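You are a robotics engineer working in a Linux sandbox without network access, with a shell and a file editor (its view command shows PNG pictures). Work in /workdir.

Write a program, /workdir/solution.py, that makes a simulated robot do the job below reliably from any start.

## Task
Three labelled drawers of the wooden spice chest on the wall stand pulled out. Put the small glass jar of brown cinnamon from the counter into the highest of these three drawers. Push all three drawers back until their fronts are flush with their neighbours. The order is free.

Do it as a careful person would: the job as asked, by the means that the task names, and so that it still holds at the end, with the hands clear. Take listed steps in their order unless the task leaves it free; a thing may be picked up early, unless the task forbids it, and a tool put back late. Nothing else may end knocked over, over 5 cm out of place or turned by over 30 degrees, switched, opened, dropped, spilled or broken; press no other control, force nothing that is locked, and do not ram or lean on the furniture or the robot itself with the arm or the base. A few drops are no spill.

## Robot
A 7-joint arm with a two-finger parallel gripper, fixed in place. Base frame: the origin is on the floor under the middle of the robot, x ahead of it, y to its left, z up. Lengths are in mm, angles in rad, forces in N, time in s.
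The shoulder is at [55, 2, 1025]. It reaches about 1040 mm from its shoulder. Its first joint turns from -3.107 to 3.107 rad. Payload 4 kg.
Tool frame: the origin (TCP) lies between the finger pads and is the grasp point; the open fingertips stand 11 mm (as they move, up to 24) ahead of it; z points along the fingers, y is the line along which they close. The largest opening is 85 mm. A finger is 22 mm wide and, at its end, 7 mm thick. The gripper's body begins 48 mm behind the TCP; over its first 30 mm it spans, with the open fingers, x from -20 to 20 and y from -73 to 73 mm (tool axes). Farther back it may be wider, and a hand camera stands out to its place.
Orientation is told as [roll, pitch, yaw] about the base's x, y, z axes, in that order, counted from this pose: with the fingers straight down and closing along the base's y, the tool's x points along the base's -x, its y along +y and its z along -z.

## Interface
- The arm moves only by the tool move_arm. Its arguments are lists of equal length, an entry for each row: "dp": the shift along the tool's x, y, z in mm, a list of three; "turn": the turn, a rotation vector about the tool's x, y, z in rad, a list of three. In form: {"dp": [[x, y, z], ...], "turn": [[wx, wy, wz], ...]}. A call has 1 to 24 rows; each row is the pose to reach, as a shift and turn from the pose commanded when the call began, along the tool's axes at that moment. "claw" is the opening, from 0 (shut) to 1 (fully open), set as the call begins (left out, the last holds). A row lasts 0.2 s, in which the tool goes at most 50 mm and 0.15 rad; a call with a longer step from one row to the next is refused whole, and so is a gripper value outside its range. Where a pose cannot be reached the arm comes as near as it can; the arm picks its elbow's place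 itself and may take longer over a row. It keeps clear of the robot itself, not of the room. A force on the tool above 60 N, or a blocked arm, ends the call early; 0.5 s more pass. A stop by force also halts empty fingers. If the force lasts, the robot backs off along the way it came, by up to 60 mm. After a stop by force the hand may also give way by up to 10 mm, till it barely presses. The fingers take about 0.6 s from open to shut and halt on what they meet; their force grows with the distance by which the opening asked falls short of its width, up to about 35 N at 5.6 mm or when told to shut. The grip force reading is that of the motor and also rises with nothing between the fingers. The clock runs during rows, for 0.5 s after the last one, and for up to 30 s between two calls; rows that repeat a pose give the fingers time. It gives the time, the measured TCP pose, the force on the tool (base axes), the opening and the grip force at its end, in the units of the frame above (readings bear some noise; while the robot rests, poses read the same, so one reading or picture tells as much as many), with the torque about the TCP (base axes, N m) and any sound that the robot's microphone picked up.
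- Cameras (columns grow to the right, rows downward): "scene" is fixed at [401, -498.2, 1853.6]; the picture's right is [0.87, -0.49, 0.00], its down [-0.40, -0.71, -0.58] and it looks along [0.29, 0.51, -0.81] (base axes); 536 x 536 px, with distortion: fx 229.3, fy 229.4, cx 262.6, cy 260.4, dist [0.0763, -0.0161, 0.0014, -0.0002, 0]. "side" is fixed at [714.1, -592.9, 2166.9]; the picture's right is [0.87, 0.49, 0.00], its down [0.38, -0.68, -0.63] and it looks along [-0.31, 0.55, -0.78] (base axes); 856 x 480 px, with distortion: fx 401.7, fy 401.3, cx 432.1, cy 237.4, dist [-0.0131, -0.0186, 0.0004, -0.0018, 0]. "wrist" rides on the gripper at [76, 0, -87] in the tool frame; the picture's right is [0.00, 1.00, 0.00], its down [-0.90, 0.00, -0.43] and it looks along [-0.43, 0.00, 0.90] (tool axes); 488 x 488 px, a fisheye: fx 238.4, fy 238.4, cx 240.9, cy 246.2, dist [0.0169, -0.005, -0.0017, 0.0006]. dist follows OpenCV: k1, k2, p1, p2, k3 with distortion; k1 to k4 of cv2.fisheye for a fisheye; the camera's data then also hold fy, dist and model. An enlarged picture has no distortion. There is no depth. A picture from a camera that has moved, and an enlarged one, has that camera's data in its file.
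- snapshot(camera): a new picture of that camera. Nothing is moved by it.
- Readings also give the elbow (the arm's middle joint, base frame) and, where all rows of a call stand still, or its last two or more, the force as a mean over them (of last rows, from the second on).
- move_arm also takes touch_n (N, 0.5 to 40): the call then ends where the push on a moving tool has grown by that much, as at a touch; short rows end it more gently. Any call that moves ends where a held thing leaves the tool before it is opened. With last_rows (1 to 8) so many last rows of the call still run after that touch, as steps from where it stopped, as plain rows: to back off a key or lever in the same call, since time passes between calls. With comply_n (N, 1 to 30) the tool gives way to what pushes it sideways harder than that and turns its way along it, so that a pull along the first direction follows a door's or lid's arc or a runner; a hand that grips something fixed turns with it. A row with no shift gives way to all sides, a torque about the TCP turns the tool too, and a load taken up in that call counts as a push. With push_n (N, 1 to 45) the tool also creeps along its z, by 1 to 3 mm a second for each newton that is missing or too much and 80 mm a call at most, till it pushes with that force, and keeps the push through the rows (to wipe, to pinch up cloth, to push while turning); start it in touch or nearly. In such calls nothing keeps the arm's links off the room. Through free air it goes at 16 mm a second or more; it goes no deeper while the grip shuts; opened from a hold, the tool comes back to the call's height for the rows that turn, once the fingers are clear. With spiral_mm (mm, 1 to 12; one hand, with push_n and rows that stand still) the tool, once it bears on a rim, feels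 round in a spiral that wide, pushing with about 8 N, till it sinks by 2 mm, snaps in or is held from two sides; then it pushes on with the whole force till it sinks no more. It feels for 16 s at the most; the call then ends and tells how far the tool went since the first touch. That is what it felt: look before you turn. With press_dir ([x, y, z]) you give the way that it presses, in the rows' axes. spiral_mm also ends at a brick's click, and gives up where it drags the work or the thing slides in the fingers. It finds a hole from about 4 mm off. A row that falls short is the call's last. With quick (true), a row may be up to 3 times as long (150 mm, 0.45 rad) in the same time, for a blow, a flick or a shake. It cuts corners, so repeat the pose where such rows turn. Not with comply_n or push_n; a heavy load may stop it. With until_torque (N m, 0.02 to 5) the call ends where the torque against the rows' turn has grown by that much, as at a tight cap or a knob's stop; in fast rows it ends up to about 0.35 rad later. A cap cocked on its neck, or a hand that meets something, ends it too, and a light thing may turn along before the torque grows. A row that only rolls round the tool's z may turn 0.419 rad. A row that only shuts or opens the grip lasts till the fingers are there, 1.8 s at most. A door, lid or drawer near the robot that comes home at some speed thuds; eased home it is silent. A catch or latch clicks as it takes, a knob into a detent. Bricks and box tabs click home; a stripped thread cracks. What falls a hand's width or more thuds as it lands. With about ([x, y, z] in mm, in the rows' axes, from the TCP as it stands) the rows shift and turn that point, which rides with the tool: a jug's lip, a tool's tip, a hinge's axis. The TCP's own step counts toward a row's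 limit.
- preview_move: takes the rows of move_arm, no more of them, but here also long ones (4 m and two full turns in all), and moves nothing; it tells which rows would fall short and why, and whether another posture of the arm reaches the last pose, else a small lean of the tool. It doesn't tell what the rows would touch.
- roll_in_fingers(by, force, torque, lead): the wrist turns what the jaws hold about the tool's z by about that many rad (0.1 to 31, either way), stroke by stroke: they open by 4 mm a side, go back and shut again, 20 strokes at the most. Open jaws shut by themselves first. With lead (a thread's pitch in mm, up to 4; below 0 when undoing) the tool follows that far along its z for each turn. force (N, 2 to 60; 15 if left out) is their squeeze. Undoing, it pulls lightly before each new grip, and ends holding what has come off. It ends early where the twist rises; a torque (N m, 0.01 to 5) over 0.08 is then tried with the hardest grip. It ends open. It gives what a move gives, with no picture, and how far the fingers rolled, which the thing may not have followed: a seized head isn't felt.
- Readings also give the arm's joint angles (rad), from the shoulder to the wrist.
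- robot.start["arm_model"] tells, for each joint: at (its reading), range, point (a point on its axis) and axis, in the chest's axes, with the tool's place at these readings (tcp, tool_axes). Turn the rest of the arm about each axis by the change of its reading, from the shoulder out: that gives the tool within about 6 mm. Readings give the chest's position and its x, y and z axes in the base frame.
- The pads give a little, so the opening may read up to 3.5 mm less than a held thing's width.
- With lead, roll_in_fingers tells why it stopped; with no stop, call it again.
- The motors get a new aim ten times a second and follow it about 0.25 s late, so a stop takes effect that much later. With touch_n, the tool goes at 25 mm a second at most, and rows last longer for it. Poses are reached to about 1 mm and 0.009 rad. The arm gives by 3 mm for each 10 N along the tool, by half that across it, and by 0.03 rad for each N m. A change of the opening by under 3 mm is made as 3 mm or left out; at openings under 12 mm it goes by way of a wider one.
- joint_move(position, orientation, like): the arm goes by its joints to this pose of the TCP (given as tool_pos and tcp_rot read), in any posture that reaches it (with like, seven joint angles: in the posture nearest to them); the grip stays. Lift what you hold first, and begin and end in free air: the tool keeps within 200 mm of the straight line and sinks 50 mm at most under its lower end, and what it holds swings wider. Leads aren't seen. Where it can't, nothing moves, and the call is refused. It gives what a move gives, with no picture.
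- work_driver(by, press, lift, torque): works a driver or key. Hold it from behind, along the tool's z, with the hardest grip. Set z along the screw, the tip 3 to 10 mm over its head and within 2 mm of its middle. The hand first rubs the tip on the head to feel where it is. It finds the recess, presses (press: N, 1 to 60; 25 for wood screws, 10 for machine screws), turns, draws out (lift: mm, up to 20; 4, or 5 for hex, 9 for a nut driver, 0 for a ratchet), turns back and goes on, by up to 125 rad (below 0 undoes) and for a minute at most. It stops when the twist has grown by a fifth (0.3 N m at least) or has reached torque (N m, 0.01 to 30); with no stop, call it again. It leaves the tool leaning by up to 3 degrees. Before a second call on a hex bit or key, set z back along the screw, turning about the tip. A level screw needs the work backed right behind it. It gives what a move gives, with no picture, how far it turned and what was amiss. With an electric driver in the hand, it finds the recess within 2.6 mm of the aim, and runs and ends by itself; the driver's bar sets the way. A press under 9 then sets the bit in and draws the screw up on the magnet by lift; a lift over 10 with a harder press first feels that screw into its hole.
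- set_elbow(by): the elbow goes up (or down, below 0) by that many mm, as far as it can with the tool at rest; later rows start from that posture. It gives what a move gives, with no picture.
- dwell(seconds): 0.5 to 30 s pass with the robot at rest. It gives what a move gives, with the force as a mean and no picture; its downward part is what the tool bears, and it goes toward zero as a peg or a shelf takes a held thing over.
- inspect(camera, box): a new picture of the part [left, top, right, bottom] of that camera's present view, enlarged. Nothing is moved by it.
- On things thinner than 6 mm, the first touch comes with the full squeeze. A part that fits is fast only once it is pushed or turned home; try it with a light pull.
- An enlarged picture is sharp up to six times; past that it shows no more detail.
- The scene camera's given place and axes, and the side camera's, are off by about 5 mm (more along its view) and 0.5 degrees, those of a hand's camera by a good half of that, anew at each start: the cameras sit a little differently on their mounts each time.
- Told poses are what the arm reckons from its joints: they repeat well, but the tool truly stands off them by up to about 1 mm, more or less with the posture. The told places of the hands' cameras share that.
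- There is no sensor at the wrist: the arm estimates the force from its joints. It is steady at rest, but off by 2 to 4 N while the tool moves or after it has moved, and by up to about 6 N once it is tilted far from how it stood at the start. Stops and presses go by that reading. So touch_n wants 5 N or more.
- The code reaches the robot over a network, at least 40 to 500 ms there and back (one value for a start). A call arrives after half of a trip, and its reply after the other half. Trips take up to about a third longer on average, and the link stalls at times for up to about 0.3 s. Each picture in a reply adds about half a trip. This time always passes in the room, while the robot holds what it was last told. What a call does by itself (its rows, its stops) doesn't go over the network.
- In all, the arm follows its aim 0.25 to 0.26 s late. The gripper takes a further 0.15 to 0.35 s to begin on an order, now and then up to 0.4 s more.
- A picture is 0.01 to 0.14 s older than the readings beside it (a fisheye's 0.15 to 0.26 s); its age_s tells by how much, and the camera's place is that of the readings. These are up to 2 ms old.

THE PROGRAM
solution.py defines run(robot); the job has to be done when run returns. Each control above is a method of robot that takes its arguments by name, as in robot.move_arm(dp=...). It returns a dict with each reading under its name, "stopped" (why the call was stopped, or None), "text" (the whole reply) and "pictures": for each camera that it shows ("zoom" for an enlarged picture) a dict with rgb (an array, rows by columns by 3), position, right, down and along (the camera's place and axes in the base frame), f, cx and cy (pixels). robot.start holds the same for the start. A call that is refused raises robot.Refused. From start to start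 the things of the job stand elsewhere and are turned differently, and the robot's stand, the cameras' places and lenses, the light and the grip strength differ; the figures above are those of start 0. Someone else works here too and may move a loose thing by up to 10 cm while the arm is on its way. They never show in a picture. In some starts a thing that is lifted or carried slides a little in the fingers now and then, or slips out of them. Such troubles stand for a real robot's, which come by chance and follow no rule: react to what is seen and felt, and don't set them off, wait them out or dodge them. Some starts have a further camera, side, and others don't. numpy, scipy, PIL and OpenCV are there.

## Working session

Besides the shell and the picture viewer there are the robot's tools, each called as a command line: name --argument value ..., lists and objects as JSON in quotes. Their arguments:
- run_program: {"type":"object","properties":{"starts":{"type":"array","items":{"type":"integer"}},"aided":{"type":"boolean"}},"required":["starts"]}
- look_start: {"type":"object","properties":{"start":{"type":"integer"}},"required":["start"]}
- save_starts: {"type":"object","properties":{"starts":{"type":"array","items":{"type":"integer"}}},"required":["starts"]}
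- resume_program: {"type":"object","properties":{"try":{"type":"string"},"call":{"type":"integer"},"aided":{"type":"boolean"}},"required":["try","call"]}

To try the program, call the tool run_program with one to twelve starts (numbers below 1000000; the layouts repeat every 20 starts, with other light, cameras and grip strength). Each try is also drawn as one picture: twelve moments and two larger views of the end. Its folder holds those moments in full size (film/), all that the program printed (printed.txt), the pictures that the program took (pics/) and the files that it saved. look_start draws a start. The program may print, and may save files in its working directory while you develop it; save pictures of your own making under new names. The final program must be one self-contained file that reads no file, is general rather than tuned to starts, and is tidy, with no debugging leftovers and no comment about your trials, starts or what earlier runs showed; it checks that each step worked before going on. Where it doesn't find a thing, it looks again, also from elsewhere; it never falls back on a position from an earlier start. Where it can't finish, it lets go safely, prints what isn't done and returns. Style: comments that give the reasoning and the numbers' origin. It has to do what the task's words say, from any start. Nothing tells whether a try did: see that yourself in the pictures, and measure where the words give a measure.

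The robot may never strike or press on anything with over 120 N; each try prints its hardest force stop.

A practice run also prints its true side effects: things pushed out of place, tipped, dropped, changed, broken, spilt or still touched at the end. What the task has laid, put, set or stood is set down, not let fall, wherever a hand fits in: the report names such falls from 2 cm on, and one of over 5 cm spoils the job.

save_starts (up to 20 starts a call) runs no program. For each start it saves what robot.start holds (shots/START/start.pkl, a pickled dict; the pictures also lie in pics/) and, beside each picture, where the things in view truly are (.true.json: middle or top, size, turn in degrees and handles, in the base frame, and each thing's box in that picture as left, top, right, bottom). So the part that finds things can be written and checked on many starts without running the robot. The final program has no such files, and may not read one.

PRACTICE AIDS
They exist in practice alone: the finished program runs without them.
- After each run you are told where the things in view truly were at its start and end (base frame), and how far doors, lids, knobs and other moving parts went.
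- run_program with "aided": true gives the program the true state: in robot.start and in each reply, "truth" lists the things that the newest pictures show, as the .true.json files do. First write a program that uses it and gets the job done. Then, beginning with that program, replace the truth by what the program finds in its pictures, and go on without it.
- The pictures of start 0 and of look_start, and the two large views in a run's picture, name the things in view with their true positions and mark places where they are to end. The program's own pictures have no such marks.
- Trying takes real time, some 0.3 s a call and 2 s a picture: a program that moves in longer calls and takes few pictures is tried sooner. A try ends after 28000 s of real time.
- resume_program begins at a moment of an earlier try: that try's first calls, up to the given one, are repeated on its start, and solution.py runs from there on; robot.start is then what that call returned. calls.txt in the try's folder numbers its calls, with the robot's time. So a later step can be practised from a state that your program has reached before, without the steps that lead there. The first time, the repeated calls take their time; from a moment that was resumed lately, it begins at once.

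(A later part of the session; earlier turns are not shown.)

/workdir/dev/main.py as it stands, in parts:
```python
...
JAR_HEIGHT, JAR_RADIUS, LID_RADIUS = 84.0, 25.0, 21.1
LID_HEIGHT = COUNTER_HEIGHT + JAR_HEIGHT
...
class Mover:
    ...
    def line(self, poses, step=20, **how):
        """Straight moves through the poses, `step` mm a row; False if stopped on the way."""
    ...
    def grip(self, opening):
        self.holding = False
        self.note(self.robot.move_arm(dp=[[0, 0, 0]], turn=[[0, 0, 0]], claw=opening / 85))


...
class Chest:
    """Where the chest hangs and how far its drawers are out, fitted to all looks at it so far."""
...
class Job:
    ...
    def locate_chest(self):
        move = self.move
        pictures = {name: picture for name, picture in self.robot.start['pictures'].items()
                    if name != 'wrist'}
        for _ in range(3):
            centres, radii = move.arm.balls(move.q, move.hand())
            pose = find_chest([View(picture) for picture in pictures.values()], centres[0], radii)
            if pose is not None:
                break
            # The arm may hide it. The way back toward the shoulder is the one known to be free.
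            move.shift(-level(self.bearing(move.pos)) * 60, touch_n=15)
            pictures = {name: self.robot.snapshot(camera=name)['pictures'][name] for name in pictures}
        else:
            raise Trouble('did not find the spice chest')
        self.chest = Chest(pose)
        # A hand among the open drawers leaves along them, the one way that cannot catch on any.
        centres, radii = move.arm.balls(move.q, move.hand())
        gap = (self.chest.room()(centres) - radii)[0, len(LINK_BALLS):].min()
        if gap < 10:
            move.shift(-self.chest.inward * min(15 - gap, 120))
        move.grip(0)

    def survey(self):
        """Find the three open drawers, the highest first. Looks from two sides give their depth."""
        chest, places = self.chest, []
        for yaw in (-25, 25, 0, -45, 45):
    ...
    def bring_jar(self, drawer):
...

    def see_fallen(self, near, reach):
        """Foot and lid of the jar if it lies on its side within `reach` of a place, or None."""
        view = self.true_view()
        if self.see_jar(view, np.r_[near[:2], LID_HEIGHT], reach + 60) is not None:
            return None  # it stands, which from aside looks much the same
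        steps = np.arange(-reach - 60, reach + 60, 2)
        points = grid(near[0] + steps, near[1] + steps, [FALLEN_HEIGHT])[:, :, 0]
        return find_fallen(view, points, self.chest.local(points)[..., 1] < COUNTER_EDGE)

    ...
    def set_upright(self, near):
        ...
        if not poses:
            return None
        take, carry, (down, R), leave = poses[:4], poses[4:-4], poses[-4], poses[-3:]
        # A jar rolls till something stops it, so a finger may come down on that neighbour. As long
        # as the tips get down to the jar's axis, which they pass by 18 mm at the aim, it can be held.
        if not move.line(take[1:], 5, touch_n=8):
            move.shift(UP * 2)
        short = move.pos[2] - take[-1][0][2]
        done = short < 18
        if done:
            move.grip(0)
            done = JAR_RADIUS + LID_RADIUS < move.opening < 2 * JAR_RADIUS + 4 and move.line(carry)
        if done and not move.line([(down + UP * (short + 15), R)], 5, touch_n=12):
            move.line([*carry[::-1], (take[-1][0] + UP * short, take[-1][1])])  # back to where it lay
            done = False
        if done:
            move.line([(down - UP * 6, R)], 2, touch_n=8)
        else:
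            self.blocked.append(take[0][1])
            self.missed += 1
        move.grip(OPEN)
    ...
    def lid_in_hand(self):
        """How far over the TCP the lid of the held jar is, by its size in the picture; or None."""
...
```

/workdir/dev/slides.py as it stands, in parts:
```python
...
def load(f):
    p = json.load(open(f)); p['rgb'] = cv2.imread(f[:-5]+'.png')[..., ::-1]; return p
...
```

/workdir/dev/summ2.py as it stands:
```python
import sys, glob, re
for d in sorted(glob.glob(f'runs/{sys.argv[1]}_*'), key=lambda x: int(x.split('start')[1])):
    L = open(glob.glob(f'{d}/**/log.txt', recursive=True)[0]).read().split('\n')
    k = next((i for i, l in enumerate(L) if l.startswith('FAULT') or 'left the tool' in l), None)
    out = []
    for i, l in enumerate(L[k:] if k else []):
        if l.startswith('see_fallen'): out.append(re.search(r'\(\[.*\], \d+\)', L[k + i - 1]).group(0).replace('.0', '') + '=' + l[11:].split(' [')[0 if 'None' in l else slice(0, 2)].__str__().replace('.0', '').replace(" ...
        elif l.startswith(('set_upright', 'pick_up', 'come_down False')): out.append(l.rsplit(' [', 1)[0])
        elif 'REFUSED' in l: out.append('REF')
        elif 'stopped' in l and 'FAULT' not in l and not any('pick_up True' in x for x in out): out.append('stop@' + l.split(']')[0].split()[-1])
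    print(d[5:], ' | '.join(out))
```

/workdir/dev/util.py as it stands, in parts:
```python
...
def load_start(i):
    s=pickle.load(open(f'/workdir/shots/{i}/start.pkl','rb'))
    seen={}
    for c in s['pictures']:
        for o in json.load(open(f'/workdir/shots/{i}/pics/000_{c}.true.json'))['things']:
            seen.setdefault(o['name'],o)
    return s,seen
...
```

run_program --starts '[87,47,49,65,58,107]' --aided true

```text
start 87: the program ran to its end; ended at 328 s after 159 calls; force stops 0; side effects: none; picture: runs/028_start87/film.png
truly, at the start (base frame, mm): cinnamon jar middle [704.0, -104.0, 909.0], turned 139.0 degrees; cinnamon drawer middle [450.0, 556.0, 1290.0], slid to 120.0 (shut 0.0, open 125.0); sugar drawer middle [690.0, 372.0, 1182.0], slid to 80.0 (shut 0.0, open 125.0); walnut drawer middle [570.0, 464.0, 1074.0], slid to 100.0 (shut 0.0, open 125.0)
truly, at the end (base frame, mm): cinnamon jar middle [548.0, 654.0, 1305.0], turned -106.0 degrees; cinnamon drawer middle [534.0, 641.0, 1290.0], slid to -0.0 (shut 0.0, open 125.0); sugar drawer middle [747.0, 428.0, 1182.0], slid to -0.0 (shut 0.0, open 125.0); walnut drawer middle [641.0, 534.0, 1074.0], slid to -0.0 (shut 0.0, open 125.0); mahlab drawer middle [747.0, 428.0, 1290.0], slid to 0.0 (shut 0.0, open 125.0); aniseed drawer middle [641.0, 534.0, 1290.0], slid to 0.0 (shut 0.0, open 125.0); sage drawer middle [641.0, 534.0, 1182.0], slid to 0.0 (shut 0.0, open 125.0); sugar cube middle [713.0, 470.0, 1161.0], turned -57.0 degrees; sugar cube middle [734.0, 446.0, 1161.0], turned -39.0 degrees; bay leaf drawer middle [747.0, 428.0, 1074.0], slid to 0.0 (shut 0.0, open 125.0); sugar cube middle [753.0, 467.0, 1161.0], turned -25.0 degrees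; sugar cube middle [735.0, 489.0, 1161.0], turned -28.0 degrees
truly, parts that move: cinnamon drawer slides from 0 (shut) to 125 (open) mm: 120 at the start, -0 to 120 on the way, -0 at the end; sugar drawer slides from 0 (shut) to 125 (open) mm: 80 at the start, -0 to 80 on the way, -0 at the end; walnut drawer slides from 0 (shut) to 125 (open) mm: 100 at the start, -0 to 100 on the way, -0 at the end; aniseed drawer slides from 0 (shut) to 125 (open) mm: 0 at the start, 0 to 0 on the way, 0 at the end; sage drawer slides from 0 (shut) to 125 (open) mm: 0 at the start, 0 to 0 on the way, 0 at the end; mahlab drawer slides from 0 (shut) to 125 (open) mm: 0 at the start, 0 to 0 on the way, 0 at the end; linden drawer slides from 0 (shut) to 125 (open) mm: 0 at the start, 0 to 0 on the way, 0 at the end; soap drawer slides from 0 (shut) to 125 (open) mm: 0 at the start, 0 to 0 on the way, 0 at the end
released on purpose
The jar stands in the highest drawer, and the three drawers are flush.

start 47: the program ran to its end; ended at 347 s after 167 calls; force stops 0; side effects: none; picture: runs/028_start47/film.png
truly, at the start (base frame, mm): cinnamon jar middle [704.0, -104.0, 909.0], turned 139.0 degrees; cinnamon drawer middle [450.0, 556.0, 1290.0], slid to 120.0 (shut 0.0, open 125.0); sugar drawer middle [690.0, 372.0, 1182.0], slid to 80.0 (shut 0.0, open 125.0); walnut drawer middle [570.0, 464.0, 1074.0], slid to 100.0 (shut 0.0, open 125.0)
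truly, at the end (base frame, mm): cinnamon jar middle [549.0, 657.0, 1305.0], turned 14.0 degrees; cinnamon drawer middle [534.0, 641.0, 1290.0], slid to -0.0 (shut 0.0, open 125.0); sugar drawer middle [747.0, 428.0, 1182.0], slid to -0.0 (shut 0.0, open 125.0); walnut drawer middle [641.0, 534.0, 1074.0], slid to -0.0 (shut 0.0, open 125.0); aniseed drawer middle [641.0, 534.0, 1290.0], slid to 0.0 (shut 0.0, open 125.0); mahlab drawer middle [747.0, 428.0, 1290.0], slid to 0.0 (shut 0.0, open 125.0); sage drawer middle [641.0, 534.0, 1182.0], slid to 0.0 (shut 0.0, open 125.0); sugar cube middle [713.0, 470.0, 1161.0], turned -57.0 degrees; bay leaf drawer middle [747.0, 428.0, 1074.0], slid to 0.0 (shut 0.0, open 125.0)
truly, parts that move: cinnamon drawer slides from 0 (shut) to 125 (open) mm: 120 at the start, -0 to 120 on the way, -0 at the end; sugar drawer slides from 0 (shut) to 125 (open) mm: 80 at the start, -0 to 80 on the way, -0 at the end; walnut drawer slides from 0 (shut) to 125 (open) mm: 100 at the start, -0 to 100 on the way, -0 at the end; sage drawer slides from 0 (shut) to 125 (open) mm: 0 at the start, 0 to 0 on the way, 0 at the end; mahlab drawer slides from 0 (shut) to 125 (open) mm: 0 at the start, 0 to 0 on the way, 0 at the end; aniseed drawer slides from 0 (shut) to 125 (open) mm: 0 at the start, 0 to 0 on the way, 0 at the end; linden drawer slides from 0 (shut) to 125 (open) mm: 0 at the start, 0 to 0 on the way, 0 at the end; soap drawer slides from 0 (shut) to 125 (open) mm: 0 at the start, 0 to 0 on the way, 0 at the end
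released on purpose
The jar stands in the highest drawer, and the three drawers are flush.

start 49: the program ran to its end; ended at 324 s after 161 calls; force stops 0; side effects: none; picture: runs/028_start49/film.png
truly, at the start (base frame, mm): cinnamon jar middle [54.0, -680.0, 909.0], turned 162.0 degrees; cinnamon drawer middle [611.0, 175.0, 1290.0], slid to 120.0 (shut 0.0, open 125.0); sugar drawer middle [651.0, -125.0, 1182.0], slid to 80.0 (shut 0.0, open 125.0); walnut drawer middle [631.0, 25.0, 1074.0], slid to 100.0 (shut 0.0, open 125.0); walnut middle [636.0, 10.0, 1062.0], turned -88.0 degrees; walnut middle [637.0, 66.0, 1062.0], turned -103.0 degrees; sugar cube middle [654.0, -103.0, 1161.0], turned -84.0 degrees; sugar cube middle [683.0, -102.0, 1161.0], turned -70.0 degrees; walnut middle [688.0, 11.0, 1062.0], turned -107.0 degrees; sage drawer middle [731.0, 25.0, 1182.0], slid to 0.0 (shut 0.0, open 125.0); bay leaf drawer middle [731.0, -125.0, 1074.0], slid to 0.0 (shut 0.0, open 125.0); aniseed drawer middle [731.0, 25.0, 1290.0], slid to 0.0 (shut 0.0, open 125.0); mahlab drawer middle [731.0, -125.0, 1290.0], slid to 0.0 (shut 0.0, open 125.0); linden drawer middle [731.0, 175.0, 1182.0], slid to 0.0 (shut 0.0, open 125.0); garlic drawer middle [731.0, 175.0, 1074.0], slid to 0.0 (shut 0.0, open 125.0); tea drawer middle [731.0, -275.0, 1182.0], slid to -0.0 (shut 0.0, open 125.0)
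truly, at the end (base frame, mm): cinnamon jar middle [753.0, 175.0, 1305.0], turned -40.0 degrees; cinnamon drawer middle [731.0, 175.0, 1290.0], slid to -0.0 (shut 0.0, open 125.0); sugar drawer middle [731.0, -125.0, 1182.0], slid to -0.0 (shut 0.0, open 125.0); walnut drawer middle [731.0, 25.0, 1074.0], slid to -0.0 (shut 0.0, open 125.0); aniseed drawer middle [731.0, 25.0, 1290.0], slid to 0.0 (shut 0.0, open 125.0); mahlab drawer middle [731.0, -125.0, 1290.0], slid to 0.0 (shut 0.0, open 125.0); sage drawer middle [731.0, 25.0, 1182.0], slid to 0.0 (shut 0.0, open 125.0); sugar cube middle [734.0, -103.0, 1161.0], turned -84.0 degrees; soap drawer middle [731.0, -275.0, 1290.0], slid to 0.0 (shut 0.0, open 125.0); sugar cube middle [763.0, -102.0, 1161.0], turned -70.0 degrees
truly, parts that move: cinnamon drawer slides from 0 (shut) to 125 (open) mm: 120 at the start, -0 to 120.2 on the way, -0 at the end; sugar drawer slides from 0 (shut) to 125 (open) mm: 80 at the start, -0 to 80 on the way, -0 at the end; walnut drawer slides from 0 (shut) to 125 (open) mm: 100 at the start, -0 to 100 on the way, -0 at the end; sage drawer slides from 0 (shut) to 125 (open) mm: 0 at the start, 0 to 0 on the way, 0 at the end; bay leaf drawer slides from 0 (shut) to 125 (open) mm: 0 at the start, 0 to 0 on the way, 0 at the end; aniseed drawer slides from 0 (shut) to 125 (open) mm: 0 at the start, 0 to 0 on the way, 0 at the end; mahlab drawer slides from 0 (shut) to 125 (open) mm: 0 at the start, 0 to 0 on the way, 0 at the end; linden drawer slides from 0 (shut) to 125 (open) mm: 0 at the start, 0 to 0 on the way, 0 at the end
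released on purpose
The jar stands in the highest drawer, and the three drawers are flush.

start 65: the program ran to its end; ended at 116 s after 76 calls; force stops 0; side effects: spice on the floor; picture: runs/028_start65/film.png
truly, at the start (base frame, mm): cinnamon jar middle [203.0, -529.0, 909.0], turned 167.0 degrees; cinnamon drawer middle [461.0, 125.0, 1290.0], slid to 120.0 (shut 0.0, open 125.0); sugar drawer middle [501.0, -175.0, 1182.0], slid to 80.0 (shut 0.0, open 125.0); walnut drawer middle [481.0, -25.0, 1074.0], slid to 100.0 (shut 0.0, open 125.0); sugar cube middle [504.0, -153.0, 1161.0], turned -84.0 degrees; sugar cube middle [506.0, -122.0, 1161.0], turned -102.0 degrees; tea drawer middle [581.0, -325.0, 1182.0], slid to -0.0 (shut 0.0, open 125.0); clove drawer middle [581.0, -325.0, 1074.0], slid to 0.0 (shut 0.0, open 125.0); sugar cube middle [536.0, -124.0, 1161.0], turned -73.0 degrees; bay leaf drawer middle [581.0, -175.0, 1074.0], slid to 0.0 (shut 0.0, open 125.0); soap drawer middle [581.0, -325.0, 1290.0], slid to 0.0 (shut 0.0, open 125.0); walnut middle [486.0, -40.0, 1062.0], turned -88.0 degrees; mahlab drawer middle [581.0, -175.0, 1290.0], slid to 0.0 (shut 0.0, open 125.0); walnut middle [538.0, -39.0, 1062.0], turned -107.0 degrees; walnut middle [487.0, 16.0, 1062.0], turned -103.0 degrees; sage drawer middle [581.0, -25.0, 1182.0], slid to 0.0 (shut 0.0, open 125.0)
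truly, at the end (base frame, mm): cinnamon jar middle [566.0, 49.0, 24.0], turned 154.0 degrees; cinnamon drawer middle [461.0, 125.0, 1290.0], slid to 120.0 (shut 0.0, open 125.0); sugar drawer middle [581.0, -175.0, 1182.0], slid to -0.0 (shut 0.0, open 125.0); walnut drawer middle [581.0, -25.0, 1074.0], slid to -0.0 (shut 0.0, open 125.0); chestnut middle [-160.0, -620.0, 877.0], turned 90.0 degrees
truly, parts that move: cinnamon drawer slides from 0 (shut) to 125 (open) mm: 120 at the start, 120 to 120 on the way, 120 at the end; sugar drawer slides from 0 (shut) to 125 (open) mm: 80 at the start, -0 to 80 on the way, -0 at the end; walnut drawer slides from 0 (shut) to 125 (open) mm: 100 at the start, -0 to 100 on the way, -0 at the end; tea drawer slides from 0 (shut) to 125 (open) mm: -0 at the start, -0 to -0 on the way, -0 at the end; clove drawer slides from 0 (shut) to 125 (open) mm: 0 at the start, 0 to 0 on the way, 0 at the end; bay leaf drawer slides from 0 (shut) to 125 (open) mm: 0 at the start, 0 to 0 on the way, 0 at the end; soap drawer slides from 0 (shut) to 125 (open) mm: 0 at the start, 0 to 0 on the way, 0 at the end; mahlab drawer slides from 0 (shut) to 125 (open) mm: 0 at the start, 0 to 0 on the way, 0 at the end
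released on purpose
Stopped: did not find the jar on the counter. Not done: put the jar into the highest drawer; shut that drawer.

start 58: the program ran to its end; ended at 343 s after 126 calls; force stops 0; side effects: flour bowl was pushed out of place; picture: runs/028_start58/film.png
truly, at the start (base frame, mm): cinnamon jar middle [182.0, -621.0, 909.0], turned -147.0 degrees; cinnamon drawer middle [511.0, 75.0, 1290.0], slid to 120.0 (shut 0.0, open 125.0); sugar drawer middle [551.0, -225.0, 1182.0], slid to 80.0 (shut 0.0, open 125.0); walnut drawer middle [531.0, -75.0, 1074.0], slid to 100.0 (shut 0.0, open 125.0); linden drawer middle [631.0, 75.0, 1182.0], slid to 0.0 (shut 0.0, open 125.0); garlic drawer middle [631.0, 75.0, 1074.0], slid to 0.0 (shut 0.0, open 125.0); walnut middle [537.0, -34.0, 1062.0], turned -103.0 degrees; walnut middle [587.0, -38.0, 1062.0], turned -99.0 degrees; walnut middle [536.0, -90.0, 1062.0], turned -88.0 degrees; walnut middle [588.0, -89.0, 1062.0], turned -107.0 degrees; sage drawer middle [631.0, -75.0, 1182.0], slid to 0.0 (shut 0.0, open 125.0)
truly, at the end (base frame, mm): cinnamon jar middle [164.0, -629.0, 891.0], turned -17.0 degrees; cinnamon drawer middle [511.0, 75.0, 1290.0], slid to 120.0 (shut 0.0, open 125.0); sugar drawer middle [631.0, -225.0, 1182.0], slid to -0.0 (shut 0.0, open 125.0); walnut drawer middle [631.0, -75.0, 1074.0], slid to -0.0 (shut 0.0, open 125.0); flour bowl middle [234.0, -653.0, 894.0], turned -177.0 degrees; chestnut middle [-110.0, -670.0, 877.0], turned 90.0 degrees; dough mixer hook middle [489.0, -740.0, 970.0], turned to 0.0 degrees (shut 0.0, open 360.0); mixer bowl middle [490.0, -745.0, 936.0], turned 90.0 degrees
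truly, parts that move: cinnamon drawer slides from 0 (shut) to 125 (open) mm: 120 at the start, 120 to 120 on the way, 120 at the end; sugar drawer slides from 0 (shut) to 125 (open) mm: 80 at the start, -0 to 80 on the way, -0 at the end; walnut drawer slides from 0 (shut) to 125 (open) mm: 100 at the start, -0 to 100 on the way, -0 at the end; linden drawer slides from 0 (shut) to 125 (open) mm: 0 at the start, 0 to 0 on the way, 0 at the end; garlic drawer slides from 0 (shut) to 125 (open) mm: 0 at the start, 0 to 0 on the way, 0 at the end; sage drawer slides from 0 (shut) to 125 (open) mm: 0 at the start, 0 to 0 on the way, 0 at the end; aniseed drawer slides from 0 (shut) to 125 (open) mm: 0 at the start, 0 to 0 on the way, 0 at the end; mahlab drawer slides from 0 (shut) to 125 (open) mm: 0 at the start, 0 to 0 on the way, 0 at the end
released on purpose
Stopped: could not get a hold on the fallen jar. Not done: put the jar into the highest drawer; shut that drawer.

start 107: the program ran to its end; ended at 341 s after 167 calls; force stops 0; side effects: none; picture: runs/028_start107/film.png
truly, at the start (base frame, mm): cinnamon jar middle [704.0, -104.0, 909.0], turned 139.0 degrees; cinnamon drawer middle [450.0, 556.0, 1290.0], slid to 120.0 (shut 0.0, open 125.0); sugar drawer middle [690.0, 372.0, 1182.0], slid to 80.0 (shut 0.0, open 125.0); walnut drawer middle [570.0, 464.0, 1074.0], slid to 100.0 (shut 0.0, open 125.0)
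truly, at the end (base frame, mm): cinnamon jar middle [550.0, 658.0, 1305.0], turned -85.0 degrees; cinnamon drawer middle [534.0, 641.0, 1290.0], slid to -0.0 (shut 0.0, open 125.0); sugar drawer middle [747.0, 428.0, 1182.0], slid to -0.0 (shut 0.0, open 125.0); walnut drawer middle [641.0, 534.0, 1074.0], slid to -0.0 (shut 0.0, open 125.0); aniseed drawer middle [641.0, 534.0, 1290.0], slid to 0.0 (shut 0.0, open 125.0); mahlab drawer middle [747.0, 428.0, 1290.0], slid to 0.0 (shut 0.0, open 125.0); sage drawer middle [641.0, 534.0, 1182.0], slid to 0.0 (shut 0.0, open 125.0); sugar cube middle [713.0, 470.0, 1161.0], turned -57.0 degrees; sugar cube middle [734.0, 446.0, 1161.0], turned -39.0 degrees; bay leaf drawer middle [747.0, 428.0, 1074.0], slid to 0.0 (shut 0.0, open 125.0); sugar cube middle [753.0, 467.0, 1161.0], turned -25.0 degrees; sugar cube middle [735.0, 489.0, 1161.0], turned -28.0 degrees
truly, parts that move: cinnamon drawer slides from 0 (shut) to 125 (open) mm: 120 at the start, -0 to 120 on the way, -0 at the end; sugar drawer slides from 0 (shut) to 125 (open) mm: 80 at the start, -0 to 80 on the way, -0 at the end; walnut drawer slides from 0 (shut) to 125 (open) mm: 100 at the start, -0 to 100 on the way, -0 at the end; aniseed drawer slides from 0 (shut) to 125 (open) mm: 0 at the start, 0 to 0 on the way, 0 at the end; sage drawer slides from 0 (shut) to 125 (open) mm: 0 at the start, 0 to 0 on the way, 0 at the end; mahlab drawer slides from 0 (shut) to 125 (open) mm: 0 at the start, 0 to 0 on the way, 0 at the end; linden drawer slides from 0 (shut) to 125 (open) mm: 0 at the start, 0 to 0 on the way, 0 at the end; soap drawer slides from 0 (shut) to 125 (open) mm: 0 at the start, 0 to 0 on the way, 0 at the end
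released on purpose
The jar stands in the highest drawer, and the three drawers are flush.
```

```bash
cd /workdir && cp dev/main.py solution.py && python dev/summ2.py 028 | sed -E 's/\(\[[^|]*\]\], 0\)\] \| //g' | cut -c1-520; grep -c "left the tool" runs/028_*/log.txt
```

```text
028_start47 see_fallen ([[629.0, -197.0], [620.0, -281.0]], 0) [0.9] | see_fallen ([[629.0, -195.0], [620.0, -279.0]], 0) [0.3] | stop@896.4 | set_upright [ 430.5 -372.4  951. ] | see_fallen ([[476.0, -405.0], [409.0, -356.0]], 0) [0.8] | see_fallen ([[472.0, -403.0], [405.0, -354.0]], 0) [0.3] | stop@921.5 | set_upright [ 675.1 -169.7  951. ] | pick_up True
028_start49 see_fallen ([[48.0, -710.0], [2.0, -780.0]], 0) [0.9] | see_fallen ([[52.0, -706.0], [6.0, -776.0]], 0) [0.3] | stop@896.9 | set_upright [  58.8 -465.6  951. ] | see_fallen ([[102.0, -502.0], [40.0, -445.0]], 0) [0.8] | see_fallen ([[98.0, -502.0], [36.0, -445.0]], 0) [0.3] | set_upright [  56.7 -679.7  951. ] | pick_up True
028_start58 see_fallen ([[208.0, -633.0], [274.0, -686.0]], 0) [0.9] | see_fallen ([[200.0, -635.0], [270.0, -680.0]], 0) [0.3] | set_upright [ 240.5 -668.3  951. ] | see_fallen ([[201.0, -643.0], [272.0, -689.0]], 0) [0.8] | see_fallen ([[199.0, -639.0], [270.0, -685.0]], 0) [0.3] | stop@909.1 | set_upright [ 181.  -618.9  951. ] | see_fallen ([[162.0, -671.0], [196.0, -595.0]], 0) [0.7] | see_fallen ([[162.0, -666.0], [192.0, -588.0]], 0) [0.3] | stop@903.4 | set_upright [ 179.6 -618.4  951. ] | see_fallen ([[153
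028_start65 see_fallen (None, 0) [0.9] | set_upright None
028_start87 see_fallen ([[703.0, -136.0], [703.0, -220.0]], 0) [0.9] | see_fallen ([[701.0, -132.0], [705.0, -216.0]], 0) [0.3] | stop@899.1 | set_upright [ 432.7 -373.6  951. ] | see_fallen ([[471.0, -417.0], [415.0, -354.0]], 0) [0.8] | see_fallen ([[467.0, -411.0], [411.0, -348.0]], 0) [0.3] | stop@922.8 | set_upright [ 703.5 -105.7  951. ] | pick_up True
028_start107 see_fallen ([[652.0, -165.0], [618.0, -241.0]], 0) [0.8] | see_fallen ([[650.0, -162.0], [628.0, -244.0]], 0) [0.3] | stop@896.3 | set_upright [ 433.1 -371.8  951. ] | see_fallen ([[483.0, -393.0], [407.0, -359.0]], 0) [0.8] | see_fallen ([[479.0, -393.0], [403.0, -359.0]], 0) [0.3] | stop@919.6 | set_upright [ 655.3 -136.8  951. ] | pick_up True
runs/028_start107/log.txt:0
runs/028_start47/log.txt:0
runs/028_start49/log.txt:0
runs/028_start58/log.txt:0
runs/028_start65/log.txt:0
runs/028_start87/log.txt:0
```

```bash
cd /workdir && awk '/FAULT/{f=1} f' runs/028_start58/log.txt | grep -v "route\|travel\|joint_move\|see_jar" | sed -E 's/ q \[.*//; s/: the force on the tool.*//' | cut -c1-120; echo ---65; awk '/FAULT/{f=1} f' runs/028_start65/log.txt | grep -v "route\|travel" | sed -E 's/ q \[.*//' | cut -c1-120 | head -10; python - <<'E'
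import pickle, numpy as np
from PIL import Image
R = pickle.load(open('runs/028_start58/pics.pkl','rb'))
L = open('runs/028_start58/log.txt').read().split('\n')
last=None; ims=[]
for i,r in enumerate(R):
    t={o['name']:o for o in r['truth'] or []}
    if 'flour bowl' in t and 'cinnamon jar' in t:
        b,j=t['flour bowl'],t['cinnamon jar']
        s=(b['centre'],j['centre'])
        if s!=last: print(i,b['centre'],b['yaw'],j['centre'],round(float(np.linalg.norm(np.subtract(b['centre'],j['centre'])[:2]))))
        last=s
    if L[r['line']+1].startswith('see_fallen'): ims.append(Image.fromarray(r['pic']['rgb']).crop((110,40,380,300)))
ims=ims[::2]
W=Image.new('RGB',(270*len(ims),260))
for k,i in enumerate(ims): W.paste(i,(270*k,0))
W.save('dev/bowl58.png')
E
```

```text
FAULT
   move_arm 111.9 [ 181.2 -619.6 1000.4] F [0.5 2.4 0.6] w 60.0  
   move_arm 114.0 [ 181.2 -619.6 1000.2] F [0.2 2.3 0.5] w 0.0  
   move_arm 115.3 [ 181.4 -618.9 1030.6] F [-1.2  1.3 -0.6] w 0.0  
   move_arm 117.4 [ 181.3 -619.  1030.1] F [-1.3  1.3 -0.8] w 76.4  
go_to_best (array([ 0.1, -0.7, -0.7]), 72) [0.4]
  snap 15 ([236.0, -658.0, 891.0], 90) 120.0
go_to_best (array([ 0.1, -0.3, -0.9]), 78) [0.3]
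  snap 16 ([236.0, -658.0, 891.0], 90) 120.0
see_fallen ([[208.0, -633.0], [274.0, -686.0]], 0) [0.9]
go_to_best (array([ 0.2, -0.7, -0.7]), 46) [0.1]
  snap 17 ([236.0, -658.0, 891.0], 90) 120.0
see_fallen ([[200.0, -635.0], [270.0, -680.0]], 0) [0.3]
go_to_best (array([ 0.1, -0.1, -1. ]), 63) [4.8]
   move_arm 148.1 [ 240.2 -650.8 1043.6] F [-1.2  2.9  2.2] w 76.4  
   move_arm 153.8 [ 243.7 -662.7  937.2] F [-0.4  0.5  3.5] w 76.4  
   move_arm 157.4 [ 241.8 -666.3  904.8] F [-1.1 -0.9 10.7] w 79.6  
   move_arm 163.4 [ 240.2 -667.8  912.5] F [-2.9 -0.4 19.1] w 61.6  
   move_arm 165.8 [ 240.5 -668.3  912. ] F [-0.6  2.6  1.6] w 75.9  
   move_arm 169.6 [ 211.8 -557.6 1093.7] F [-1.7  1.6  0.5] w 75.9  
set_upright [ 240.5 -668.3  951. ] [6.6]
go_to_best (array([ 0.2, -0.7, -0.7]), 48) [0.1]
  snap 18 ([233.0, -666.0, 892.0], 90) 120.0
go_to_best (array([ 0.1, -0.3, -0.9]), 74) [0.2]
  snap 19 ([233.0, -666.0, 892.0], 90) 120.0
see_fallen ([[201.0, -643.0], [272.0, -689.0]], 0) [0.8]
go_to_best (array([ 0.2, -0.7, -0.7]), 51) [0.1]
  snap 20 ([233.0, -666.0, 892.0], 90) 120.0
see_fallen ([[199.0, -639.0], [270.0, -685.0]], 0) [0.3]
go_to_best (array([-0. , -0.4, -0.9]), 43) [4.2]
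   move_arm 199.4 [ 240.3 -656.4 1050.1] F [-0.2  1.1 -0.3] w 75.9  
   move_arm 205.3 [ 242.6 -667.8  945.2] F [-1.4 -0.2  3. ] w 75.9  
   move_arm 208.0 [ 243.2 -668.1  902.8] F [-0.4  0.7  2.6] w 75.9  
   move_arm 214.0 [ 242.8 -668.3  905.3] F [-0.6  0.4  4.2] w 53.1  
   move_arm 219.8 [ 209.3 -642.9 1038.9] F [-1.1  1.5 -4.1] w 50.4  
   move_arm 224.3 [ 180.5 -620.3  972.8] F [ 0.7 -0.9 -3. ] w 50.4  
   move_arm 227.7 [ 182.1 -620.1  920.3] F [ 0.2 -0.1  0. ] w 50.4  
   move_arm 230.6 [ 181.5 -619.6  909.1] F [0.5 1.4 2.5] w 52.0 stopped in row 10
   move_arm 232.3 [ 181.  -618.9  909.4] F [1.1 0.7 2. ] w 76.4  
   move_arm 236.3 [ 160.9 -512.2 1112.4] F [-0.1  1.2  1.3] w 76.4  
set_upright [ 181.  -618.9  951. ] [5.8]
go_to_best (array([ 0.1, -0.7, -0.7]), 83) [0.1]
  snap 21 ([181.0, -630.0, 891.0], 90) 120.0
go_to_best (array([ 0.1, -0.3, -0.9]), 89) [0.2]
  snap 22 ([181.0, -630.0, 891.0], 90) 120.0
see_fallen ([[162.0, -671.0], [196.0, -595.0]], 0) [0.7]
go_to_best (array([ 0.1, -0.7, -0.7]), 81) [0.1]
  snap 23 ([181.0, -630.0, 891.0], 90) 120.0
see_fallen ([[162.0, -666.0], [192.0, -588.0]], 0) [0.3]
go_to_best (array([-0.3, -0.7, -0.7]), 66) [5.4]
   move_arm 269.4 [ 178.7 -608.8 1041.4] F [-2.7  1.1  0.4] w 76.4  
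   move_arm 275.2 [ 181.  -618.2  933.1] F [0.6 2.6 0.4] w 76.4  
   move_arm 278.0 [ 180.5 -618.3  903.4] F [-1.7  1.   1.3] w 76.4 stopped in row 8
   move_arm 279.2 [ 181.  -618.2  905.1] F [-0.1  0.1  2.8] w 76.4  
   move_arm 285.1 [ 178.8 -618.3  908.1] F [-3.7  2.4  8.1] w 59.1  
   move_arm 287.7 [ 179.6 -618.4  909.2] F [ 0.8 -1.   1.5] w 75.7  
   move_arm 291.5 [ 165.6 -510.5 1102.1] F [-0.5  0.6 -0.2] w 75.7  
set_upright [ 179.6 -618.4  951. ] [6.9]
go_to_best (array([ 0.1, -0.7, -0.7]), 83) [0.1]
  snap 24 ([171.0, -629.0, 891.0], 90) 120.0
go_to_best (array([ 0.1, -0.3, -0.9]), 89) [0.2]
  snap 25 ([171.0, -629.0, 891.0], 90) 120.0
see_fallen ([[153.0, -670.0], [183.0, -591.0]], 0) [0.8]
go_to_best (array([ 0.1, -0.7, -0.7]), 82) [0.1]
  snap 26 ([171.0, -629.0, 891.0], 90) 120.0
see_fallen ([[155.0, -666.0], [181.0, -586.0]], 0) [0.3]
go_to_best (array([-0.2, -0.7, -0.7]), 67) [5.3]
   move_arm 321.3 [ 168.  -605.1 1043.2] F [-1.6  0.9  2. ] w 75.7  
   move_arm 327.0 [ 171.2 -617.3  938.5] F [1.5 0.  1.3] w 75.7  
   move_arm 329.9 [ 171.3 -617.5  906.4] F [-2.1 -0.9  0.6] w 75.9 stopped in row 9
   move_arm 331.0 [ 170.9 -616.5  907.4] F [ 0.7  0.  -0.3] w 75.9  
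   move_arm 336.9 [ 170.  -617.5  911. ] F [-1.1  1.3  3.7] w 57.3  
   move_arm 339.4 [ 171.  -618.1  912.9] F [-1.9  2.4  0. ] w 76.4  
   move_arm 343.1 [ 156.4 -509.8 1103.4] F [-1.5  1.3  0. ] w 76.4  
---65
FAULT
   move_arm 84.3 [ 204.  -529.1 1000.8] F [-2.2 -1.5  0.5] w 59.7  
   move_arm 85.7 [ 204.  -529.1 1000.7] F [-2.1 -1.5  0.7] w 0.0  thud, thud
   move_arm 86.7 [ 204.2 -529.2 1030.4] F [-1.  -0.5 -0.2] w 0.0  
   move_arm 88.3 [ 204.5 -529.2 1030.3] F [-1.1 -0.4 -0.1] w 76.3  
   joint_move 90.1 [ 200.  -588.3 1179.6] F [-0.7 -0.7  0.5] w 76.3  
   joint_move 91.1 [ 160.3 -595.1 1145.5] F [-0.7 -2.3  1.6] w 76.3  
   joint_move 92.5 [ 205.3 -528.7 1133. ] F [-1.5 -2.8  0.7] w 76.3  
go_to_best (array([ 0.5, -0.5, -0.7]), 50) [0.4]
  snap 14 ([566.0, 49.0, 24.0], 90) 120.0
7 [200.0, -748.0, 894.0] 90.0 [182.0, -621.0, 909.0] 128
14 [200.0, -748.0, 894.0] 90.0 [181.0, -621.0, 909.0] 128
15 [200.0, -749.0, 894.0] 90.0 [236.0, -658.0, 891.0] 98
18 [197.0, -731.0, 894.0] 77.0 [233.0, -666.0, 892.0] 74
21 [249.0, -653.0, 896.0] 177.0 [181.0, -630.0, 891.0] 72
24 [241.0, -652.0, 895.0] -180.0 [171.0, -629.0, 891.0] 74Traceback (most recent call last):
    fh = fp.fileno()
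         ^^^^^^^^^
AttributeError: '_idat' object has no attribute 'fileno'

During handling of the above exception, another exception occurred:

Traceback (most recent call last):
  File "<stdin>", line 17, in <module>
ValueError: cannot write empty image
```

View /workdir/dev/bowl58.png

```text
The path /workdir/dev/bowl58.png does not exist. Please provide a valid path.
```

```bash
cd /workdir && python - <<'E'
import glob,re,numpy as np
stand=[];lying=[]
for f in sorted(glob.glob('runs/0*/log.txt')):
    L=open(f).read().split('\n')
    for i,l in enumerate(L):
        if l.startswith('come_down True') and ' w ' in L[i+1]:
            stand.append((float(re.search(r' w ([\d.]+)',L[i+1]).group(1)),f[5:-8]))
        if l.startswith('set_upright ['):
            k=i-1
            while L[k].startswith('  '): k-=1
            ws=[float(re.search(r' w ([\d.]+)',b).group(1)) for b in L[k+1:i] if ' w ' in b]
            g=next((w for w in ws if w<70),None)
            if g: lying.append(g)
stand.sort(); print('standing',len(stand),stand[:4],stand[-4:]); print('lying',len(lying),sorted(lying))
E
```

```text
standing 101 [(47.1, '027_start70'), (47.2, '011_start29'), (47.2, '021_start44'), (47.2, '022_start44')] [(49.7, '026_start58'), (49.7, '027_start44'), (49.7, '028_start87'), (49.8, '012_start17')]
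lying 59 [43.6, 48.1, 48.4, 49.5, 49.5, 49.6, 49.6, 49.6, 49.6, 49.6, 49.6, 49.7, 49.7, 49.7, 49.7, 49.7, 49.7, 49.7, 49.7, 49.7, 49.7, 49.8, 49.9, 49.9, 49.9, 49.9, 49.9, 49.9, 49.9, 49.9, 50.0, 50.0, 50.0, 50.0, 50.1, 50.1, 50.1, 50.1, 50.1, 50.2, 50.2, 50.2, 50.2, 50.2, 50.2, 50.4, 50.8, 50.9, 53.1, 55.2, 56.4, 56.4, 58.4, 58.8, 59.1, 60.5, 60.8, 61.6, 61.6]
```

```bash
cd /workdir && python - <<'E'
s=open('dev/main.py').read()
def rep(a,b):
    global s
    assert s.count(a)==1,a
    s=s.replace(a,b)
rep('''        done = short < 18
        if done:
            move.grip(0)
            done = JAR_RADIUS + LID_RADIUS < move.opening < 2 * JAR_RADIUS + 4 and move.line(carry)
''','''        done = short < 18 and self.take_hold() and move.line(carry)
''')
rep('''            move.grip(0)
            self.lid_at_grip = self.lid_in_hand()
            # The pads give up to 3.5 mm on the glass; the lid alone would read narrower still.
            move.holding = self.lid_at_grip is not None and -5 < move.opening - 2 * JAR_RADIUS < 4
''','''            self.lid_at_grip = self.lid_in_hand() if self.take_hold() else None
            move.holding = self.lid_at_grip is not None
''')
rep('''    def see_fallen(self, near, reach):
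''','''    def take_hold(self):
        """Shut the fingers; True if they hold the glass and nothing else.

        The pads give up to 3.5 mm, and the lid alone reads narrower still. A bowl's rim that is
        caught together with the jar adds 3 mm or more.
        """
        self.move.grip(0)
        return -5 < self.move.opening - 2 * JAR_RADIUS < 2

    def see_fallen(self, near, reach):
''')
open('dev/main.py','w').write(s)
E
grep -n "117.4\|115.3" runs/028_start58/calls.txt; grep "^add_look" runs/028_start58/log.txt | tail -1
python - <<'E'
import sys,re; sys.path.insert(0,'/workdir/dev')
import os; os.chdir('/workdir/dev')
import util, numpy as np
s,seen=util.load_start(18)
L=[l for l in open('/workdir/runs/028_start58/log.txt') if l.startswith('add_look')][-1]
nums=lambda t:[float(x) for x in t.split()]
m=re.search(r'pose \[(.*?)\] (\S+) mount \[(.*?)\]',L)
open('resume58.py','w').write(f'''

# ======== development: go on from a moment at which the jar has fallen over
def _run(robot):
    robot.start.setdefault('arm_model', {s['arm_model']!r})
    job = Job(robot)
    job.chest = Chest(np.array({nums(m.group(1))+[float(m.group(2))*np.pi/180]}))
    job.chest.mount = np.array({nums(m.group(3))}); job.chest.surveyed = True
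    job.chest.out = {{(0, 0): 120., (1, 2): 0., (2, 1): 0.}}
    job.jar_place = np.array([181.3, -619.5, LID_HEIGHT])
    try: job.bring_jar((0, 0)); print('jar in the drawer')
    except Trouble as t: print('Stopped:', t)
''')
E
cat dev/main.py dev/wrap.py dev/resume58.py > solution.py && python -m py_compile solution.py
```

```text
57:57 115.3 s move_arm
58:58 117.4 s move_arm
115:115 300.9 s snapshot
add_look pose [ 550.3   75.4 1295.9] 0.0 mount [-0.  -0.7 -3.  -0.   0.2 -0.1] out {(0, 0): 119.4, (1, 2): 0.9, (2, 1): 0.1} seen [3, 3, 6, 3, 5, 3, 5, 1, 4, 3, 5, 5] ERR [-1.7  0.4 -0.1] [0.7]
```

resume_program --try "028_start58" --call 58 --aided true

```text
start 58: the program ran to its end; ended at 271 s after 49 calls; force stops 0; side effects: none; picture: runs/029_start58/film.png
truly, at the start (base frame, mm): cinnamon jar middle [182.0, -621.0, 909.0], turned -147.0 degrees; cinnamon drawer middle [511.0, 75.0, 1290.0], slid to 120.0 (shut 0.0, open 125.0); sugar drawer middle [551.0, -225.0, 1182.0], slid to 80.0 (shut 0.0, open 125.0); walnut drawer middle [531.0, -75.0, 1074.0], slid to 100.0 (shut 0.0, open 125.0); linden drawer middle [631.0, 75.0, 1182.0], slid to 0.0 (shut 0.0, open 125.0); garlic drawer middle [631.0, 75.0, 1074.0], slid to 0.0 (shut 0.0, open 125.0); walnut middle [537.0, -34.0, 1062.0], turned -103.0 degrees; walnut middle [587.0, -38.0, 1062.0], turned -99.0 degrees; walnut middle [536.0, -90.0, 1062.0], turned -88.0 degrees; walnut middle [588.0, -89.0, 1062.0], turned -107.0 degrees; sage drawer middle [631.0, -75.0, 1182.0], slid to 0.0 (shut 0.0, open 125.0)
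truly, at the end (base frame, mm): cinnamon jar middle [244.0, -653.0, 891.0], turned -126.0 degrees; cinnamon drawer middle [511.0, 75.0, 1290.0], slid to 120.0 (shut 0.0, open 125.0); sugar drawer middle [631.0, -225.0, 1182.0], slid to -0.0 (shut 0.0, open 125.0); walnut drawer middle [631.0, -75.0, 1074.0], slid to -0.0 (shut 0.0, open 125.0); flour bowl middle [201.0, -728.0, 894.0], turned 74.0 degrees; dough mixer hook middle [489.0, -740.0, 970.0], turned to 0.0 degrees (shut 0.0, open 360.0); mixer bowl middle [490.0, -745.0, 936.0], turned 90.0 degrees; dough mixer head middle [490.0, -815.0, 1101.0], turned to -0.0 degrees (shut 0.0, open 55.0); chestnut middle [-110.0, -670.0, 877.0], turned 90.0 degrees; dough mixer speed dial middle [409.0, -910.0, 987.0], turned to 0.0 degrees (shut 0.0, open 70.0); water glass middle [210.0, -950.0, 919.0], turned 90.0 degrees; dough mixer middle [490.0, -800.0, 962.0], turned -180.0 degrees
truly, parts that move: cinnamon drawer slides from 0 (shut) to 125 (open) mm: 120 at the start, 120 to 120 on the way, 120 at the end; sugar drawer slides from 0 (shut) to 125 (open) mm: 80 at the start, -0 to 80 on the way, -0 at the end; walnut drawer slides from 0 (shut) to 125 (open) mm: 100 at the start, -0 to 100 on the way, -0 at the end; linden drawer slides from 0 (shut) to 125 (open) mm: 0 at the start, 0 to 0 on the way, 0 at the end; garlic drawer slides from 0 (shut) to 125 (open) mm: 0 at the start, 0 to 0 on the way, 0 at the end; sage drawer slides from 0 (shut) to 125 (open) mm: 0 at the start, 0 to 0 on the way, 0 at the end; aniseed drawer slides from 0 (shut) to 125 (open) mm: 0 at the start, 0 to 0 on the way, 0 at the end; mahlab drawer slides from 0 (shut) to 125 (open) mm: 0 at the start, 0 to 0 on the way, 0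 at the end
Stopped: could not get a hold on the fallen jar
```

```bash
cd /workdir && cp dev/main.py solution.py && d=$(ls -d runs/* | tail -1) && echo $d && grep -v "route\|travel\|joint_move\|see_jar\|go_to_best" $d/log.txt | sed -E 's/ q \[.*//; s/: the force on the tool.*//' | cut -c1-110 | head -70
```

```text
runs/029_start58
   move_arm 118.5 [ 181.2 -619.1 1029.8] F [-1.2  1.1 -0.6] w 76.4  
  snap 0 ([236.0, -658.0, 891.0], 90) 120.0
  snap 1 ([236.0, -658.0, 891.0], 90) 120.0
see_fallen ([[209.0, -633.0], [274.0, -686.0]], 0) [0.7]
  snap 2 ([236.0, -658.0, 891.0], 90) 120.0
see_fallen ([[201.0, -633.0], [269.0, -682.0]], 0) [0.3]
   move_arm 149.1 [ 240.2 -651.5 1042.6] F [-0.4  1.7  0.8] w 76.4  
   move_arm 154.8 [ 243.4 -663.1  939.4] F [-0.7 -0.2 -0.9] w 76.4  
   move_arm 157.2 [ 242.6 -664.9  919.1] F [-2.2 -0.1  3.6] w 77.3 stopped in row 7
   move_arm 158.3 [ 242.7 -664.3  919.9] F [-1.5 -0.8  2.3] w 76.8  
   move_arm 159.7 [ 243.2 -663.9  919.8] F [-2.4 -0.5  3.3] w 77.3  
   move_arm 163.4 [ 212.5 -557.6 1105.2] F [0.4 0.8 1.6] w 76.4  
set_upright [ 243.2 -663.9  951. ] [5.0]
  snap 3 ([236.0, -658.0, 891.0], 90) 120.0
  snap 4 ([236.0, -658.0, 891.0], 90) 120.0
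see_fallen ([[205.0, -633.0], [273.0, -683.0]], 0) [0.7]
  snap 5 ([236.0, -658.0, 891.0], 90) 120.0
see_fallen ([[201.0, -633.0], [269.0, -683.0]], 0) [0.3]
   move_arm 196.1 [ 240.4 -652.  1051.2] F [-0.9  0.8  0.6] w 76.4  
   move_arm 201.9 [ 243.3 -664.4  943.8] F [-0.1  1.6  0.6] w 76.4  
   move_arm 204.6 [ 243.3 -663.7  903.4] F [-0.4  2.1  1.4] w 76.4  
   move_arm 210.6 [ 242.9 -665.4  910. ] F [-2.1 -1.1  7. ] w 53.6  
   move_arm 213.3 [ 243.5 -666.   911.1] F [-0.7  1.3  1.3] w 75.9  
   move_arm 217.2 [ 212.  -559.8 1107.1] F [-1.2  1.5 -0.4] w 75.9  
set_upright [ 243.5 -666.   951. ] [5.2]
  snap 6 ([234.0, -664.0, 891.0], 90) 120.0
  snap 7 ([234.0, -664.0, 891.0], 90) 120.0
see_fallen ([[205.0, -638.0], [270.0, -690.0]], 0) [0.7]
  snap 8 ([234.0, -664.0, 891.0], 90) 120.0
see_fallen ([[200.0, -637.0], [267.0, -687.0]], 0) [0.2]
   move_arm 250.1 [ 239.7 -659.3 1040.5] F [-0.5  0.9  0.3] w 75.9  
   move_arm 256.0 [ 241.5 -666.9  934. ] F [-0.6  1.9  0.3] w 75.9  
   move_arm 258.6 [ 240.6 -670.3  898.9] F [-1.5 -0.6  4.8] w 76.8  
   move_arm 264.6 [ 240.8 -670.5  902.4] F [-2.3 -1.1  9.7] w 62.1  
   move_arm 267.1 [ 240.  -671.9  906.1] F [0.4 0.2 1.8] w 76.4  
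   move_arm 271.1 [ 214.6 -557.8 1095.4] F [-0.9 -0.2  0.5] w 76.4  
```

```bash
cd /workdir && cmp solution.py dev/main.py && python -m py_compile solution.py && grep -nE "truth|pickle|open\(|_log|start [0-9]" solution.py; wc -l solution.py
```

```text
1198 solution.py
```

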